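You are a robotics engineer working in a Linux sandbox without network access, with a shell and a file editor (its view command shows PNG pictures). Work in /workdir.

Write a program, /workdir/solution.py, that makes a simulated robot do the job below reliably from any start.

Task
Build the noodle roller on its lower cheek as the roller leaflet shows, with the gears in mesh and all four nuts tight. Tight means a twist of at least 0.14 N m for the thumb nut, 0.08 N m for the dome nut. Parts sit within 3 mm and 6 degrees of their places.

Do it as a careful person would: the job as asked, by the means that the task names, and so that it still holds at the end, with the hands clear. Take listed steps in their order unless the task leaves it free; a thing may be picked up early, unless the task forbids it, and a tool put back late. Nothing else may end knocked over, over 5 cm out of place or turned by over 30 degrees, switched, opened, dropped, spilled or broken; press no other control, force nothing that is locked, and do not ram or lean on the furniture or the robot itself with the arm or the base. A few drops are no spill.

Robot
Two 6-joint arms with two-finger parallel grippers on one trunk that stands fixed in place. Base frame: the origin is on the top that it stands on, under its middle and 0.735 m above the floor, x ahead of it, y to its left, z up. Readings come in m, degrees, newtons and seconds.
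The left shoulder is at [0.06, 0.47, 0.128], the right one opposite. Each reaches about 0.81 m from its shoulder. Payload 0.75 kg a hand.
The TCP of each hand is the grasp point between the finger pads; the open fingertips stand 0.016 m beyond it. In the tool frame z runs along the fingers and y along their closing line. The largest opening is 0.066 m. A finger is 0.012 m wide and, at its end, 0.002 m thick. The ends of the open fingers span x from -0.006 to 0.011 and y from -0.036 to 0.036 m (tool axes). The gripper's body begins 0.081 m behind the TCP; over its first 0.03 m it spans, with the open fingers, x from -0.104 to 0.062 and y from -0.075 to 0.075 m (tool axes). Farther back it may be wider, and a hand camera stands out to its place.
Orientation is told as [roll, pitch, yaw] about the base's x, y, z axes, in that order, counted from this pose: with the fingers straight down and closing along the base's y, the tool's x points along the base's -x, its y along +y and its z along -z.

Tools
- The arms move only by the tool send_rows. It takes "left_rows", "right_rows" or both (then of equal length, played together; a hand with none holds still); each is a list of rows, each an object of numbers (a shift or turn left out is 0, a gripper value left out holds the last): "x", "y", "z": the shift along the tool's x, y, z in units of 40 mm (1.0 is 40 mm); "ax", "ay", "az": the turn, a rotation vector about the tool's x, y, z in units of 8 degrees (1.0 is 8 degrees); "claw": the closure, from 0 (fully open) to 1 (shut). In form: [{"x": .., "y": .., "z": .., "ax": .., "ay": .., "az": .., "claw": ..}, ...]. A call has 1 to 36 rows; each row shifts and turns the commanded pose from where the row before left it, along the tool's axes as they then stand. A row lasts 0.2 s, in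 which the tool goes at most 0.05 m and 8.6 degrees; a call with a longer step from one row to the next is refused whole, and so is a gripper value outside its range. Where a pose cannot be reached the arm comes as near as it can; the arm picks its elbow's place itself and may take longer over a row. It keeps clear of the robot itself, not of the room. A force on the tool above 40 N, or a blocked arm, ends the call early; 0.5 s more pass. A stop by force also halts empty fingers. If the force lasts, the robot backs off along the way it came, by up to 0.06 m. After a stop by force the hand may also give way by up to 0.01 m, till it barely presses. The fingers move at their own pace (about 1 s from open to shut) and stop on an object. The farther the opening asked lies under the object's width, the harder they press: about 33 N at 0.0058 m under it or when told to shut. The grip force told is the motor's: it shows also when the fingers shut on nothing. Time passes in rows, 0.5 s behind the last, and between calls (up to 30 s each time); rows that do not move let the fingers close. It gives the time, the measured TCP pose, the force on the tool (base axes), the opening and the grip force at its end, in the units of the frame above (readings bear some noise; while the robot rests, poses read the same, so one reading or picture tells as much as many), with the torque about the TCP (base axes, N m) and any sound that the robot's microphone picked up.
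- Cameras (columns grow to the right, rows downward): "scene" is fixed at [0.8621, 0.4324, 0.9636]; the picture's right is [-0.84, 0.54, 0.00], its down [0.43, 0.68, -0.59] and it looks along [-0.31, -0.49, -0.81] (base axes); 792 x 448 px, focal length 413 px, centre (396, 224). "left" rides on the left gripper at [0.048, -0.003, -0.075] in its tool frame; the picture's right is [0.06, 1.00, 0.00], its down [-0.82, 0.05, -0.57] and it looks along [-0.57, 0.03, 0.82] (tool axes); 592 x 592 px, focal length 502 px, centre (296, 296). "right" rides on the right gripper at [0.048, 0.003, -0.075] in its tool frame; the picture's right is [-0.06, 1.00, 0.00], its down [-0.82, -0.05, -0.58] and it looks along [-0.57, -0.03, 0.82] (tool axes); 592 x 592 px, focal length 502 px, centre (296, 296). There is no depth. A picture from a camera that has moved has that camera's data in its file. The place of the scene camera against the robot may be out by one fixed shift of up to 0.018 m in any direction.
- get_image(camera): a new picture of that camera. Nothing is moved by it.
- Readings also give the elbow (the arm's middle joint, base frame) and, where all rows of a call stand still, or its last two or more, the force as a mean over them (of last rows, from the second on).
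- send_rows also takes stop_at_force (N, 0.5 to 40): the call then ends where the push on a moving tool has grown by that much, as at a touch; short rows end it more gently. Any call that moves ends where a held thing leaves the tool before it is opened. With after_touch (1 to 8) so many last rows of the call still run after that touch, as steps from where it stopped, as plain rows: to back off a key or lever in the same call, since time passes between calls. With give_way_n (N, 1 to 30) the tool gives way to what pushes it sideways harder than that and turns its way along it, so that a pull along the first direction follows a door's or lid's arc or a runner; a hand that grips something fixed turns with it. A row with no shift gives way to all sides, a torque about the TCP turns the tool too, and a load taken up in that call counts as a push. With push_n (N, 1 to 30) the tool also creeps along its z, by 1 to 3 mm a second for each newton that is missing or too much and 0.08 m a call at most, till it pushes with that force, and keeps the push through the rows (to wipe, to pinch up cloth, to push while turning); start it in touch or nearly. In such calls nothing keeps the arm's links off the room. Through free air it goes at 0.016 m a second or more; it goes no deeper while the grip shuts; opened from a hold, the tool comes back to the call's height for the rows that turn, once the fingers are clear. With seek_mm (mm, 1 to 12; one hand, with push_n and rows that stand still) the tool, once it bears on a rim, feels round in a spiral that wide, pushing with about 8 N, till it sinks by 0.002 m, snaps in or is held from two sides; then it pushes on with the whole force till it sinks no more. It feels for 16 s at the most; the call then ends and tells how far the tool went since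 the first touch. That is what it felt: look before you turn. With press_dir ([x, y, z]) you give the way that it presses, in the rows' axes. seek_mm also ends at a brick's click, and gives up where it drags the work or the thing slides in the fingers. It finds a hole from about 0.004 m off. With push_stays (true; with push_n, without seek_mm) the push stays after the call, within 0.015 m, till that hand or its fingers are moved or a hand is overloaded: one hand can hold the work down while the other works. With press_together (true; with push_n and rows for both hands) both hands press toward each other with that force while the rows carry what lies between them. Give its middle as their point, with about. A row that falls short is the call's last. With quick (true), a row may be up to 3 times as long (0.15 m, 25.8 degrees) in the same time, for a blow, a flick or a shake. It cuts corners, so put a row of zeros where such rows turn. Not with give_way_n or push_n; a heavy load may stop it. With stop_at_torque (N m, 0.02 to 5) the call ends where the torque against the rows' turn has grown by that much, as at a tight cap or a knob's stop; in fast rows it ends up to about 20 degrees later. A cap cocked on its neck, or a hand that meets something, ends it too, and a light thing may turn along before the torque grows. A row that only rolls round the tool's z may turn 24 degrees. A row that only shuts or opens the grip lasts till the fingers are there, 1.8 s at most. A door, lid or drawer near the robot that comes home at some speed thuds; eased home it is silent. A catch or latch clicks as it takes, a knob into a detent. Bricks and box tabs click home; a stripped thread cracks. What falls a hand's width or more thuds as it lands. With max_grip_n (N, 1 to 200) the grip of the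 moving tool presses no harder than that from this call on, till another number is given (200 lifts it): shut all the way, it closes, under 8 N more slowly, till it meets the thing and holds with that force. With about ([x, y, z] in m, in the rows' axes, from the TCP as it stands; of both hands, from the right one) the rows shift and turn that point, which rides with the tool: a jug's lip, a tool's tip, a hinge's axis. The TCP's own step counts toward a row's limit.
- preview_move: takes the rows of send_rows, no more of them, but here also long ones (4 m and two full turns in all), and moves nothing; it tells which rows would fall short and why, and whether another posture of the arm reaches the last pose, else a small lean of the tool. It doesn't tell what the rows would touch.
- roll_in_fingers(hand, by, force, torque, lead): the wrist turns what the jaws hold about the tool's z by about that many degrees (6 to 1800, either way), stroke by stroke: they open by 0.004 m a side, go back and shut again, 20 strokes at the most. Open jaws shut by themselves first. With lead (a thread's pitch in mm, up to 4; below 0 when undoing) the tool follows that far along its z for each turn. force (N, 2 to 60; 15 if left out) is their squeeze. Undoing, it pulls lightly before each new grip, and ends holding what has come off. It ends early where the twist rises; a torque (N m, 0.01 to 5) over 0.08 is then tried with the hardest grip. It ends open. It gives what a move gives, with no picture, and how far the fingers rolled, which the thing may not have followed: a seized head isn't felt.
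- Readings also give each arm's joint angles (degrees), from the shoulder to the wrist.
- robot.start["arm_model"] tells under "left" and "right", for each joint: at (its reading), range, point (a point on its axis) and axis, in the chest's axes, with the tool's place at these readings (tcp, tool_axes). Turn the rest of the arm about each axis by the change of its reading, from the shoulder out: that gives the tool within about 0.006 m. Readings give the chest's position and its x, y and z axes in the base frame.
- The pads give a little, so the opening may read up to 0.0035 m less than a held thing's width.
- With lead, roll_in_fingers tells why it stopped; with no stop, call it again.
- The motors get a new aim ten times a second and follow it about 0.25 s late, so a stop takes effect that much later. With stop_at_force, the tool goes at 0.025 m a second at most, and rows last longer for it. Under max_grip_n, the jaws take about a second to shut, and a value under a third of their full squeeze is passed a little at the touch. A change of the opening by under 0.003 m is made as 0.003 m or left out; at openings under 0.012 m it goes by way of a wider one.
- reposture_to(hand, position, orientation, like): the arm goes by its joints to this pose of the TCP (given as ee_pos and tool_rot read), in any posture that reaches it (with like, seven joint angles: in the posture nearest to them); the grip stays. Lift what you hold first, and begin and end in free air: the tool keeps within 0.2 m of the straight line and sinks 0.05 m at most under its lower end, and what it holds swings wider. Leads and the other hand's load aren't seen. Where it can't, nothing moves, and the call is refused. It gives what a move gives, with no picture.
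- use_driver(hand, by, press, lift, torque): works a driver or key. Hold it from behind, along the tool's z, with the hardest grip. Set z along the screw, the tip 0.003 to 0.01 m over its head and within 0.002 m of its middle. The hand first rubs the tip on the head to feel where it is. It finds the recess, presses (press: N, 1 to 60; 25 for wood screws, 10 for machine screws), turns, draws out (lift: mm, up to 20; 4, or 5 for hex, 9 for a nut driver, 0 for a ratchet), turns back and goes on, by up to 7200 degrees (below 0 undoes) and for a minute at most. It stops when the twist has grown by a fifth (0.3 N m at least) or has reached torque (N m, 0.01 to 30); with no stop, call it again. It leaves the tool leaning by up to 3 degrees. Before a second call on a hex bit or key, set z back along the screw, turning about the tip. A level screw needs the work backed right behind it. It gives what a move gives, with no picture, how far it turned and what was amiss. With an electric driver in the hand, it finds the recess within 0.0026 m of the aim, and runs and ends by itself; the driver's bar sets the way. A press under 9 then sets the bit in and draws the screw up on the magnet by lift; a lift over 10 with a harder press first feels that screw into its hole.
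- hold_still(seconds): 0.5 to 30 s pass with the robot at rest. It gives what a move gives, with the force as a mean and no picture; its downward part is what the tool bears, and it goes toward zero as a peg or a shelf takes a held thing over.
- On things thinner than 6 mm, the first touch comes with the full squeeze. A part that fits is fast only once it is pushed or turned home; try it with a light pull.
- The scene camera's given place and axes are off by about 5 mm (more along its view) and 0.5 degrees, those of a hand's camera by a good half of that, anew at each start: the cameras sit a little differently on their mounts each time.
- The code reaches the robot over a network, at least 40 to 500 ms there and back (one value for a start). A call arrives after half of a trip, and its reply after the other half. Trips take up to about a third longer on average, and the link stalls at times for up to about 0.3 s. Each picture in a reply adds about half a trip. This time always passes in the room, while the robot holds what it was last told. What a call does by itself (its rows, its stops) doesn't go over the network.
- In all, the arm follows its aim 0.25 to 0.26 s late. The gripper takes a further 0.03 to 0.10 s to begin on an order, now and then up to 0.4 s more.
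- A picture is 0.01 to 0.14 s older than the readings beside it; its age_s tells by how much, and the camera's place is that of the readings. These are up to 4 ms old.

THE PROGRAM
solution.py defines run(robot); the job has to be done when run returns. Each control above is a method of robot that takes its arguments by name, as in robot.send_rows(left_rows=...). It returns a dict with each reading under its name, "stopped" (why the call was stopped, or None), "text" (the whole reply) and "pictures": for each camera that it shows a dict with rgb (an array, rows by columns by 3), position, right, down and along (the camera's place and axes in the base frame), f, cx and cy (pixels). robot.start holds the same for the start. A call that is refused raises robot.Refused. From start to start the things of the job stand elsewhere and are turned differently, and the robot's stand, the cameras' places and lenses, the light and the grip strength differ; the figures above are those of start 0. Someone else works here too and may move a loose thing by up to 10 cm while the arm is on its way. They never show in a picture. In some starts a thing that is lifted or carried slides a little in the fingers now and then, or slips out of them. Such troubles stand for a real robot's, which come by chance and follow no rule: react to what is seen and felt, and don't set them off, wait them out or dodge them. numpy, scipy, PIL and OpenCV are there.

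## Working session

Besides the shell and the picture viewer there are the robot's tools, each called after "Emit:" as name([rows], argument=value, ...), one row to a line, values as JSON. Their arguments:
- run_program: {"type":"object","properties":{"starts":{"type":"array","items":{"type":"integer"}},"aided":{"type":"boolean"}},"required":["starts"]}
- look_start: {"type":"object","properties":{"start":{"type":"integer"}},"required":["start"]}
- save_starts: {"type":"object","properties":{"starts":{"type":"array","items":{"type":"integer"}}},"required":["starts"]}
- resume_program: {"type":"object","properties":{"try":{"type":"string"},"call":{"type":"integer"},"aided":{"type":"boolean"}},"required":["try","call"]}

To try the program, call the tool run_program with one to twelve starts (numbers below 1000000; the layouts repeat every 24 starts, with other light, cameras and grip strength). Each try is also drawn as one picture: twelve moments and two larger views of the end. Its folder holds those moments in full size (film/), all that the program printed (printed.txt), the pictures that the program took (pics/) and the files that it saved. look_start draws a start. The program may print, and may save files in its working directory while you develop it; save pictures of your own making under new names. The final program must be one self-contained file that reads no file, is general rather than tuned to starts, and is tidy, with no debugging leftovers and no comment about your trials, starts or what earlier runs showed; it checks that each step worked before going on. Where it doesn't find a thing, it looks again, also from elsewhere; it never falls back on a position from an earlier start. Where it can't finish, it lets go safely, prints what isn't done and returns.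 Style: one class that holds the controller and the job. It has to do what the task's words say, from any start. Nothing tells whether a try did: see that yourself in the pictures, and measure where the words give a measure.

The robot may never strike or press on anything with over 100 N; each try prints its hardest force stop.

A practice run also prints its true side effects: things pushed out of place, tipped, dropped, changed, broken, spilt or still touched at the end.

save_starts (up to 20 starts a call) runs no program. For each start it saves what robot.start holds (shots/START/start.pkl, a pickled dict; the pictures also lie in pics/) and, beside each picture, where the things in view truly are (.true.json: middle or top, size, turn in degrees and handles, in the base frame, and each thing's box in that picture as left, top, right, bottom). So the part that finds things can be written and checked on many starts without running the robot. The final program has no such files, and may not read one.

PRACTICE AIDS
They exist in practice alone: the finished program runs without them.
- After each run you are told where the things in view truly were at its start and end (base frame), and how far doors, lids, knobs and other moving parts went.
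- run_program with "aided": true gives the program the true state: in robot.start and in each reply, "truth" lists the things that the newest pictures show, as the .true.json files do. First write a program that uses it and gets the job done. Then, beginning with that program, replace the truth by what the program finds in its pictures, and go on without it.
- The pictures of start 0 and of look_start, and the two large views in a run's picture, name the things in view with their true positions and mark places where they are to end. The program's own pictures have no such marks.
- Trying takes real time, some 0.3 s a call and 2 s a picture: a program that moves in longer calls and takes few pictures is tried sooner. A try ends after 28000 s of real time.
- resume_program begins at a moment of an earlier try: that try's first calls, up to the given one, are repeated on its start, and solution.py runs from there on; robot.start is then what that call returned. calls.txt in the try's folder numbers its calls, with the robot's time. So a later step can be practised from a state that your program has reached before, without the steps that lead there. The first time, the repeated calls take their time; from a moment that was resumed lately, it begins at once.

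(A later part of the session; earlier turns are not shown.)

```bash
cd /workdir && cat src/a_geometry.py src/b_shapes.py
```

```text
"""Builds the noodle roller with two tilted hands, by fitting part models to the hand cameras' pictures.

Poses are 4x4 matrices in metres, angles are degrees. The working frame is the roller board's: its origin
is on the table under the middle of the lower cheek's bush holes, and x points to the cheek's foot.
"""
from collections import Counter
from itertools import product
from types import SimpleNamespace as Record

import cv2
import numpy as np
from scipy.optimize import least_squares
from scipy.spatial import ConvexHull
from scipy.spatial.transform import Rotation

MM = 1e-3
HANDS = ("left", "right")
SIDE = {"left": -1, "right": 1}


# ---------------------------------------------------------------- frames

def shift(x=0.0, y=0.0, z=0.0):
    x, y, z = np.broadcast_arrays(x, y, z)
    pose = np.tile(np.eye(4), x.shape + (1, 1))
    pose[..., 0, 3], pose[..., 1, 3], pose[..., 2, 3] = x, y, z
    return pose


def spin(axis, degrees):
    angle = np.radians(degrees)
    i, j = {"x": (1, 2), "y": (2, 0), "z": (0, 1)}[axis]
    pose = np.zeros(np.shape(angle) + (4, 4)) + np.eye(4)
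    pose[..., i, i] = pose[..., j, j] = np.cos(angle)
    pose[..., j, i], pose[..., i, j] = np.sin(angle), -np.sin(angle)
    return pose


def frame(axes, origin):
    pose = np.eye(4)
    pose[:3, :3], pose[:3, 3] = axes, origin
    return pose


def inverse(pose):
    return np.linalg.inv(pose)


def placed(pose, points):
    return np.asarray(points) @ pose[:3, :3].T + pose[:3, 3]


def twist(change):
    """The pose that a rotation vector (radians) and a shift make."""
    return frame(cv2.Rodrigues(np.array(change[:3], float))[0], change[3:])


def about(point, motion):
    return shift(*point) @ motion @ shift(*-point)


def untwist(pose):
    return np.r_[Rotation.from_matrix(pose[:3, :3]).as_rotvec(), pose[:3, 3]]


def norm(vectors):
    return np.sqrt((np.asarray(vectors) ** 2).sum(-1))


def unit(vectors):
    return vectors / np.maximum(norm(vectors), 1e-12)[..., None]


def gap(a, b):
    """Distance and angle between two poses."""
    change = untwist(inverse(a) @ b)
    return norm(change[3:]), np.degrees(norm(change[:3]))


def heading(vector):
    return np.degrees(np.arctan2(vector[..., 1], vector[..., 0]))


def yaw_of(pose):
    return heading(pose[..., :3, 0])


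def tilt_of(pose):
    return np.degrees(np.arccos(np.clip(pose[..., 2, 2], -1, 1)))


def wrapped(angle, period=360.0):
    return (angle + period / 2) % period - period / 2


def leaning(azimuth, lean):
    """Fingers down, swung out toward the azimuth; with a positive lean the camera is on the upper side."""
    return spin("z", azimuth) @ spin("y", 180.0 - np.asarray(lean)) @ spin("z", 180.0)


def grid(*ranges):
    return [values.ravel() for values in np.meshgrid(*ranges, indexing="ij")]


# ---------------------------------------------------------------- the arm

UPPER_ARM, FOREARM, HAND_LENGTH, ELBOW_CROOK = 0.30587, 0.3, 0.19975, 11.226
JOINT_LOW = np.array([-110, -70, 27, -125, 16, -171])
JOINT_HIGH = np.array([110, 67, 160, 125, 122, 171])
DEAD_BAND, BAND_PER_LEVER = np.array([0.22, 0.1, 0.53, 0.15, 0.13, 0.3]), np.array([0, 72, 0, 0, 0, 0])
LEAD, LEAD_PER_LEVER = np.array([0, 0.33, 0.3, 0, 0, 0]), np.array([0, 167, 170, 170, 170, 0])
FRICTION_DOUBT = np.array([[[1, tie], [tie, 1]] for tie in (0.5, 0.3, 0.3, 0.8, 0.8, 0.8)]) * np.array(
    [0.12, 0.3, 0.3, 0.1, 0.13, 0.1])[:, None, None] ** 2
AIM_NOISE = np.array([0.08, 0.12, 0.2, 0.25, 0.22, 0.25])
STIFFNESS = np.array([1.4, 4.2, 4.1, 0.7, 1.5, 0.28])
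STICKY = np.arange(6) < 3
LEAST_MOTION = np.array([0.025, 0.025, 0.035, 0.1, 0.07, 0.2])
SAG = np.array([0, 0.25, 0, 0, 0, 0])
PARKED = np.array([-15.0, -25, 95, 0, 70, 0])
FULL_OPENING = 0.0662
WRIST_DRAG = 0.09
FINGERTIP = np.array([3.4, 0, 16.5]) * MM


def links(arm, joints):
    """Poses of the elbow, the wrist and the tool in the base frame for six joint angles."""
    q = np.moveaxis(np.asarray(joints, float), -1, 0)
    side = SIDE[arm.hand]
    elbow = shift(*arm.shoulder) @ spin("z", side * q[0]) @ spin("y", q[1] + ELBOW_CROOK) @ shift(z=UPPER_ARM)
    wrist = elbow @ spin("y", q[2] - ELBOW_CROOK) @ shift(z=FOREARM) @ spin("z", side * q[3]) @ spin("y", q[4])
    return elbow, wrist, wrist @ spin("z", side * q[5]) @ shift(z=HAND_LENGTH)


def forward(arm, joints):
    return links(arm, joints)[2]


def jacobian(arm, joints, point=(0, 0, 0)):
    """Turn (radians) and shift of a point of the tool for a degree of each joint, in the base frame."""
    elbow, wrist, tool = links(arm, joints)
    side = SIDE[arm.hand]
    axes = np.array([(0, 0, side), elbow[:3, 1], elbow[:3, 1], side * unit(wrist[:3, 3] - elbow[:3, 3]),
                     wrist[:3, 1], side * tool[:3, 2]])
    levers = placed(tool, point) - ([arm.shoulder] * 2 + [elbow[:3, 3]] + [wrist[:3, 3]] * 3)
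    return np.radians(np.c_[axes, np.cross(axes, levers)].T)


def backward(arm, pose):
    """Joint angles for tool poses in the base frame; out of reach, the elbow comes out straight."""
    side = SIDE[arm.hand]
    wrist = pose[..., :3, 3] - HAND_LENGTH * pose[..., :3, 2] - arm.shoulder
    bend = np.arccos(np.clip((norm(wrist) ** 2 - UPPER_ARM ** 2 - FOREARM ** 2) / (2 * UPPER_ARM * FOREARM), -1, 1))
    lift = np.arctan2(norm(wrist[..., :2]), wrist[..., 2])
    lift = np.degrees(lift - np.arctan2(FOREARM * np.sin(bend), UPPER_ARM + FOREARM * np.cos(bend)))
    swing, bend = heading(wrist), np.degrees(bend)
    rest = np.swapaxes(spin("z", swing) @ spin("y", lift + bend), -1, -2) @ pose
    roll = np.degrees(np.arctan2(rest[..., 2, 1], -rest[..., 2, 0]))
    return np.stack([side * swing, lift - ELBOW_CROOK, bend + ELBOW_CROOK, side * heading(rest[..., :3, 2]),
                     tilt_of(rest), side * roll], -1)


def joint_margin(joints):
    """How far the joints are from their limits, and the wrist from passing over the shoulder."""
    return np.minimum(np.minimum(joints - JOINT_LOW, JOINT_HIGH - joints).min(-1), 3 * (joints @ (0, 1, 0.5, 0, 0, 0) - 5))


def box_points(low, high, spacing=11):
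    """Points over the faces of a box; all in mm."""
    ranges = [np.linspace(a, b, 2 + int((b - a) / spacing)) for a, b in zip(low, high)]
    points = np.stack(grid(*ranges), 1)
    return points[((points == low) | (points == high)).any(1)]


def finger_points():
    """Points over the finger on the +y side of shut jaws, in mm from its tip."""
    points = []
    for back in (0, 3, 6, 10, 15, 21, 28, 37, 48, 59, 69, 80):
        half = 5 + 0.22 * back + 0.0014 * back ** 2 if back < 75 else 20
        for x in np.linspace(-half, half, 3 + int(half / 7)):
            points += [(x, y, -back) for y in (0, min(1 + 0.44 * back, 23))]
    return np.array(points)


FINGER = FINGERTIP + finger_points() * MM
HAND_BODY = np.vstack([
    box_points((-16, -75, -101), (19, 75, -76), 9),
    box_points((19, -35, -106), (35, 35, -95)),
    box_points((-26, -30, -215), (26, 30, -101), 15),
    box_points((-68, -17, -135), (-26, 17, -108), 14),
    placed(shift(-85, 0, -105) @ spin("y", 25), box_points((-20, -27, -13), (20, 27, 13))),
    placed(shift(52.5, 0, -84) @ spin("y", -35), box_points((-8, -11, -8), (8, 11, 8))),
]) * MM
HAND_CORNERS = HAND_BODY[ConvexHull(HAND_BODY).vertices]
HAND_MARGIN = np.r_[np.tile(np.clip(0.05 * (FINGERTIP[2] - FINGER[:, 2]), 0, 3 * MM), 2), [4 * MM] * len(HAND_BODY)]
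UPPER_ARM_BALLS = placed(shift(z=-UPPER_ARM) @ spin("y", -ELBOW_CROOK), MM * np.array(
    [(0, 0, z) for z in range(120, 240, 20)] + [(x, y, z) for x, z in ((0, 250), (0, 290), (50, 300)) for y in (-22, 22)]))
LIMB_RADII = np.repeat([31, 48, 47, 42], [6, 6, 8, 2]) * MM


def hand_points(opening):
    finger = FINGER + (0, opening / 2, 0)
    return np.vstack([finger, finger * (1, -1, 1), HAND_BODY])


# ---------------------------------------------------------------- solids

def block(low, high):
    """A box between two corners given in mm."""
    low, high = np.array(low) * MM, np.array(high) * MM
    return Record(pose=shift(*(low + high) / 2), half=(high - low) / 2, round=False)


def drum(radius, bottom, top, x=0, y=0):
    """An upright cylinder given in mm."""
    return Record(pose=shift(x * MM, y * MM, (bottom + top) * MM / 2),
                  half=np.array([radius, radius, (top - bottom) / 2]) * MM, round=True)


def solids_at(pose, solids):
    return [Record(pose=pose @ solid.pose, half=solid.half, round=solid.round) for solid in solids]


def distances(points, solid):
    local = np.abs((points - solid.pose[:3, 3]) @ solid.pose[:3, :3])
    if solid.round:
        beyond = np.stack([np.hypot(local[..., 0], local[..., 1]), local[..., 2]], -1) - solid.half[1:]
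    else:
        beyond = local - solid.half
    return norm(np.maximum(beyond, 0)) + np.minimum(beyond.max(-1), 0)


def clearance(points, margins, solids, enough=0.015):
    """The least room that balls round the points have to the table and the solids.

    The balls count as larger against thin solids, which might otherwise pass between them.
    """
    room = min(enough, (points[:, 2] - margins).min())
    if not solids:
        return room
    poses = np.array([solid.pose for solid in solids])
    extent = (np.abs(poses[:, :3, :3]) @ np.array([solid.half for solid in solids])[..., None])[..., 0]
    extent += enough + np.max(margins)
    near = ((poses[:, :3, 3] + extent > points.min(0)) & (poses[:, :3, 3] - extent < points.max(0))).all(1)
    for index in np.flatnonzero(near):
        swelling = 2 * np.minimum(margins, 2 * MM) * (solids[index].half[:2].max() < 6.5 * MM)
        room = min(room, (distances(points, solids[index]) - margins - swelling).min())
    return room


def hidden(points, eye, solids, skin=0.3 * MM):
    """Which points the solids hide from the eye."""
    if not solids or not len(points):
        return np.zeros(len(points), bool)
    poses = np.array([solid.pose for solid in solids])
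    half = np.array([solid.half for solid in solids])[:, None] - skin
    rounded = np.array([solid.round for solid in solids])[:, None]
    start = (points - poses[:, None, :3, 3]) @ poses[:, :3, :3]
    ray = (eye - points) @ poses[:, :3, :3] + 1e-12
    first, second = (-half - start) / ray, (half - start) / ray
    enter, leave = np.minimum(first, second).max(-1), np.maximum(first, second).min(-1)
    a = (ray[..., :2] ** 2).sum(-1)
    b = (ray[..., :2] * start[..., :2]).sum(-1)
    root = np.sqrt(np.maximum(b * b - a * ((start[..., :2] ** 2).sum(-1) - half[..., 0] ** 2), 0))
    enter = np.where(rounded, np.maximum(enter, (-b - root) / a), enter)
    leave = np.where(rounded, np.minimum(leave, (root - b) / a), leave)
    return (np.minimum(leave, 1) > np.maximum(enter, 0)).any(0)


ROLLING_HAND = [drum(42, -220, -135), drum(110, -135, -88), drum(80, -88, -73), drum(46, -73, -40), drum(40, -40, -20),
                drum(34, -20, -3), drum(25, -3, 17)]


def arm_solids(arm, joints, opening):
    """Rough solids round an arm, in the base frame."""
    elbow, _, tool = links(arm, joints)
    half = opening / MM / 2
    hand = [block((-16, -75, -101), (35, 75, -76)), block((-106, -28, -135), (0, 28, -88)),
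            block((35, -12, -100), (64, 12, -73)), block((-28, -32, -220), (28, 32, -101))]
    for wide, thick, low, high in ((7, 5, 9, 17), (10, 10, -3, 9), (16, 19, -25, -3), (27, 24, -76, -25)):
        hand += [block((3.4 - wide, y, low), (3.4 + wide, y + thick, high)) for y in (half, -half - thick)]
    return solids_at(tool, hand) + solids_at(elbow @ spin("y", joints[2] - ELBOW_CROOK), [drum(40, -30, 300)])


# ---------------------------------------------------------------- the kit (mm)

def circle(radius, x=0, y=0, count=40):
    angle = np.linspace(0, 2 * np.pi, count, endpoint=False)
    return np.c_[x + radius * np.cos(angle), y + radius * np.sin(angle)]


def rectangle(x0, x1, y0, y1):
    return np.array([(x0, y0), (x1, y0), (x1, y1), (x0, y1)], float)


def square(side):
    return rectangle(-side / 2, side / 2, -side / 2, side / 2)


def edge(a, b, face, other_face, sharp, spacing):
    """Samples of an edge: place, direction, both faces' normals, whether it is a crease, length."""
    length = norm(b - a)
    count = max(1, round(length / spacing))
    return [np.r_[(a + (b - a) * (k + 0.5) / count) * MM, unit(b - a), face, other_face, sharp, length * MM / count]
            for k in range(count)]


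def loft(levels, spacing=1.6, ends=(True, True)):
    """Edges of a body through anticlockwise outlines, each given with its height."""
    rings = [np.c_[outline, np.full(len(outline), height)] for outline, height in levels]
    walls = [unit(np.cross(np.roll(low + high, -1, 0) - low - high, high - low)) for low, high in zip(rings, rings[1:])]
    up = np.tile([0.0, 0, 1], (len(rings[0]), 1))
    faces = [-up] + walls + [up]
    samples = []
    for k, ring in enumerate(rings):
        wanted = ends[0] if k == 0 else ends[1] or k < len(walls)
        for i, corner in enumerate(ring):
            if wanted:
                below, above = faces[k][i], faces[k + 1][i]
                samples += edge(corner, ring[(i + 1) % len(ring)], below, above, below @ above < 0.5, spacing)
            if k < len(walls):
                before, after = walls[k][i - 1], walls[k][i]
                samples += edge(corner, rings[k + 1][i], before, after, before @ after < 0.1, spacing)
    return samples


def prism(outline, bottom, top, **options):
    return loft([(outline, bottom), (outline, top)], **options)


def mouth(outline, height, facing, spacing=1.6):
    """Edges of a hole's rim in a face that looks up (1) or down (-1)."""
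    ring, face = np.c_[outline, np.full(len(outline), height)][::-1], (0, 0, facing)
    return [sample for a, b in zip(ring, np.roll(ring, -1, 0)) for sample in edge(a, b, face, face, True, spacing)]


def turned(profile, x=0, y=0, count=40, **options):
    """Edges of a round body, from its radii and their heights."""
    return loft([(circle(radius, x, y, count), height) for radius, height in profile], **options)


def gear_outline():
    tooth = [(11.55, -10.1), (14.85, -6), (16.7, -2.1), (16.7, 2.1), (14.85, 6), (11.55, 10.1)]
    return np.array([(radius * np.cos(angle), radius * np.sin(angle)) for middle in range(0, 360, 30)
                     for radius, offset in tooth for angle in [np.radians(middle + offset)]])


def shape(edges, solids, period=0, middle=None):
    """A model; it looks the same again when turned about its z by the period (0: by any angle)."""
    edges = np.array(edges)
    _, spread_out = np.unique(np.round(edges[:, :3] / (5 * MM)), axis=0, return_index=True)
    middle = (edges[:, :3].min(0) + edges[:, :3].max(0)) / 2 if middle is None else np.array(middle) * MM
    return Record(edges=edges, points=edges[spread_out, :3], solids=solids, period=period, middle=middle,
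                  radius=norm(edges[:, :3] - middle).max())


def joined(parts):
    """One model of several parts of the assembly."""
    edges = [np.c_[placed(part.home, part.shape.edges[:, :3]),
                   part.shape.edges[:, 3:12] @ np.kron(np.eye(3), part.home[:3, :3].T), part.shape.edges[:, 12:]]
             for part in parts]
    return shape(np.vstack(edges), [solid for part in parts for solid in solids_at(part.home, part.shape.solids)], 360)


def roller_shape(square_top, thread_top=None):
    edges = (turned([(4.9, 0), (6, 1.1), (6, 13)], count=24) + prism(circle(14), 13, 103.4, spacing=3)
             + prism(circle(6, count=24), 103.4, 123)
             + loft([(square(7.7), 123), (square(7.7), square_top - 0.5), (square(6.8), square_top)]))
    solids = [drum(6, 1, 13), drum(14, 13, 103.4), drum(6, 103.4, 123),
              block((-3.8, -3.8, 123), (3.8, 3.8, square_top - 0.5))]
    if thread_top:
        edges += turned([(2.85, square_top), (2.85, thread_top - 1.2), (1.7, thread_top)], count=16)
        solids.append(drum(2.85, square_top, thread_top - 0.8))
    return shape(edges, solids, 90)


BOARD_TOP = 12 * MM
RODS = [(58, 0), (0, 64), (0, -64)]
LONG_AXLE, SHORT_AXLE = AXLES = [(0, 14.6), (0, -14.6)]
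CHEEK_SIDE = [(86, 46), (76, 46), (70, 21), (24, 21), (24, 72), (14, 82), (-14, 82), (-24, 72)]
CHEEK_OUTLINE = np.array(CHEEK_SIDE + [(x, -y) for x, y in CHEEK_SIDE[::-1]], float)
CHEEK_SOLIDS = [block((-24, -72, 0), (24, 72, 10)), block((-14, -82, 0), (14, 82, 10)),
                block((24, -21, 0), (76, 21, 10)), block((76, -46, 0), (86, 46, 10))]
CHEEK_EDGES = prism(CHEEK_OUTLINE, 0, 10, spacing=2.5, ends=(False, True))
BUSH_HOLES = [sample for axle in AXLES for sample in mouth(circle(9.77, *axle, 24), 10, 1)]

SHAPES = {
    "lower cheek": shape(CHEEK_EDGES + BUSH_HOLES, CHEEK_SOLIDS, 360),
    "rod": shape(turned([(3.9, 0), (3.9, 120.8), (2.7, 122)], count=24, ends=(False, True)), [drum(4, 0, 121.3)]),
    "upper cheek": shape(
        CHEEK_EDGES + BUSH_HOLES + [sample for rod in RODS for sample in mouth(circle(5.15, *rod, 16), 10, 1)],
        CHEEK_SOLIDS, 360, (17, 0, 5)),
    "bush": shape(
        prism(circle(12.53), 9, 16) + turned([(8, 0), (8.9, 0.9), (8.9, 9)])
        + mouth(circle(7.1, count=24), 16, 1) + mouth(circle(6.7, count=24), 0, -1),
        [drum(12.5, 9, 16), drum(8.9, 0.7, 9)]),
    "thumb nut": shape(
        prism(circle(13.5), 4, 15) + prism(circle(8, count=24), 0, 4)
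        + mouth(circle(4.35, count=16), 15, 1) + mouth(circle(4.9, count=16), 0, -1),
        [drum(13.5, 4, 15), drum(8, 0, 4)]),
    "dome nut": shape(
        prism(circle(10.8), 0.4, 11.4) + turned([(10.4, 11.4), (8.4, 16), (4.3, 19.1)], ends=(False, True))
        + mouth(circle(3.8, count=16), 0, -1), [drum(10.8, 0.4, 11.4), drum(8.4, 11.4, 16), drum(4.3, 16, 19)]),
    "gear": shape(
        prism(gear_outline(), 0, 10) + mouth(square(8.35), 10, 1) + mouth(square(8.35), 0, -1),
        [drum(11.6, 0, 10)] + [solid for angle in range(0, 180, 30)
                               for solid in solids_at(spin("z", angle), [block((-15.3, -1.7, 0), (15.3, 1.7, 10))])], 90),
    "crank": shape(
        prism(circle(9.5), 0, 16) + prism(rectangle(0, 60, -5.55, 5.55), 11.6, 15.6)
        + turned([(4.6, 16), (8.1, 21), (8.1, 42), (4.6, 46.2)], 55)
        + mouth(square(8.4), 16, 1) + mouth(square(8.4), 0, -1),
        [drum(9.5, 0, 16), block((7, -5.5, 11.6), (60, 5.5, 15.6)), drum(8, 21, 42, 55), drum(4.6, 16, 46, 55)],
        360, (18, 0, 13)),
    "sleeve": shape(
        prism(circle(7.95, count=32), 0, 99, spacing=3) + mouth(circle(4.55, count=16), 99, 1)
        + mouth(circle(4.55, count=16), 0, -1), [drum(8, 0, 99)]),
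    "short roller": roller_shape(134),
    "long roller": roller_shape(149, 159),
}
LEAFLET = shape(mouth(rectangle(-305, 0, -211, 211), 0, 1, spacing=8), [block((-305, -211, -4), (0, 211, 0))])
LEAFLET_SLOPE = 60.6
BOARD_LINE = np.array(mouth(rectangle(-65.5, 236.2, -365.7, 366.2), 11.75, 1, spacing=5))
BOARD = block((-80, -380, 0), (250, 380, 12))
FIXTURES = [BOARD, block((40, -312, 12), (80, -188, 28)), drum(4, 12, 29, 169, 275),
            block((160, 323, 12), (180, 335, 24)), block((10, 182, 12), (50, 198, 26)),
            block((10, 332, 12), (50, 348, 26)), block((101, 235, 12), (115, 295, 26)),
            *[drum(4, 12, 34, -35, y) for y in (-190, -250, -310)],
            *[drum(5.5, 12, 24, x, side * y) for x, y in ((91.5, 30), (-30, 50), (0, 88)) for side in (-1, 1)]]
KIT_PLACES = [("lower cheek", (0, 0, 12)), ("upper cheek", (30, 265, 26)), ("long roller", (60, -210, 14.3)),
              ("short roller", (60, -290, 14.3)), ("sleeve", (-35, -190, 12)), ("sleeve", (-35, -250, 12)),
              ("sleeve", (-35, -310, 12)), *[("rod", (*rod, 22)) for rod in RODS]]


# ---------------------------------------------------------------- grips and seats (mm)

AZIMUTHS, LEANS = grid(np.arange(0, 360, 10), np.arange(-180, 180, 3))


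def grip_site(width, low, high, x=0, y=0, beyond=5, every=10, first=0, cost=0.0):
    """Tool poses in a part's frame that take an upright band of it, for each azimuth and lean.

    Their blindness tells how far the part's foot is out of the hand camera's sight.
    """
    sine, cosine = np.sin(np.radians(LEANS)), np.cos(np.radians(LEANS))
    height = (low + high) / 2 - np.clip(2 * cosine, -1, 1) * ((high - low) / 2 - 1.2 - 5 * np.abs(sine))
    tools = (shift(x * MM, y * MM) @ spin("z", AZIMUTHS) @ shift(beyond * sine * MM, 0, height * MM)
             @ leaning(0, LEANS) @ shift(*-FINGERTIP))
    foot = inverse(tools @ shift(0.048, 0, -0.075) @ spin("y", -35))[:, :3, 3]
    return Record(width=width * MM, tools=tools, centre=np.array([x, y, (low + high) / 2]) * MM,
                  blindness=0.2 * np.maximum(np.degrees(np.arccos(unit(foot)[:, 2])) - 22, 0),
                  cost=np.where((AZIMUTHS - first) % every, np.inf, cost))


JOURNAL, BARREL = grip_site(12, 106, 123, beyond=7), grip_site(28, 60, 80, beyond=9, cost=20)
GRIP_SITES = {
    "bush": [grip_site(25, 9, 16), grip_site(25, 9, 16, beyond=3, cost=2), grip_site(25, 11, 16, cost=8)],
    "thumb nut": [grip_site(27, 3, 15), grip_site(27, 8, 15, beyond=3, cost=4)],
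    "dome nut": [grip_site(21.5, 1, 11.4), grip_site(21.5, 5, 11.4, beyond=3, cost=4)],
    "gear": [grip_site(33.4, 1, 10, every=30), grip_site(33.4, 4, 10, beyond=3, every=30, cost=4)],
    "sleeve": [grip_site(16, 79, 99, beyond=11), grip_site(16, 76, 99, beyond=3.5, cost=3)],
    "short roller": [JOURNAL, BARREL],
    "long roller": [JOURNAL, BARREL],
    "crank": [grip_site(19, 2, 16, beyond=7), grip_site(16.2, 23, 42, x=55, beyond=9, cost=3),
              grip_site(19, 0, 11, beyond=3, cost=3), grip_site(16.2, 21, 42, x=55, beyond=3.5, cost=4)],
    "upper cheek": ([grip_site(42, -4, 10, x=x, every=180, cost=(x - 17) / 4) for x in (32, 37, 44, 52)]
                    + [grip_site(48, -4, 10, y=side * y, every=180, first=90, cost=cost)
                       for side in (-1, 1) for y, cost in ((30, 13), (34, 8.5), (41, 10), (50, 12.5))]
                    + [grip_site(42, 0, 10, x=34, every=180, cost=10)]
                    + [grip_site(48, 0, 10, y=y, every=180, first=90, cost=14) for y in (-32, 32)]),
}


THREADS = {"thumb nut": Record(pitch=1.25 * MM, top=15 * MM, width=27 * MM, twist=0.14),
           "dome nut": Record(pitch=1.0 * MM, top=11.4 * MM, width=21.6 * MM, twist=0.08)}
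BITES = np.array([13, 10, 8.5, 7, 5.5]) * MM
KNOB = GRIP_SITES["crank"][1]
FRAMEWORK = ("lower cheek", "rod", "sleeve", "upper cheek")
KEYED = ("gear", "crank")
TURNING = KEYED + ("short roller", "long roller")


def seat(kind, place, height, depth, mate, yaw=0):
    """Where a part ends in the assembly, how far above that it first meets its mate, and the mate's kind.

    Its spare is the height at which it may be let go.
    """
    return Record(kind=kind, pose=shift(*np.array([*place, height]) * MM) @ spin("z", yaw), depth=depth * MM, mate=mate,
                  spare=(depth - 3 if kind in THREADS else 1.5) * MM)


ROD_ENDS = 23 * MM
SEATS = [
    *[seat("bush", axle, 13, 9, "lower cheek") for axle in (SHORT_AXLE, LONG_AXLE)],
    seat("short roller", SHORT_AXLE, 16, 13, "bush", yaw=15), seat("long roller", LONG_AXLE, 16, 13, "bush"),
    *[seat("sleeve", rod, 22, 122, "rod") for rod in RODS],
    seat("upper cheek", (0, 0), 121, 54, "lower cheek"),
    seat("bush", SHORT_AXLE, 122, 28, "short roller"), seat("bush", LONG_AXLE, 122, 53, "long roller"),
    *[seat("thumb nut", rod, 131, 13, "rod") for rod in RODS],
    seat("gear", SHORT_AXLE, 139, 11, "short roller", yaw=15), seat("gear", LONG_AXLE, 139, 36, "long roller"),
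    seat("crank", LONG_AXLE, 149, 26, "long roller", yaw=180),
    seat("dome nut", LONG_AXLE, 165, 10, "long roller"),
]
```

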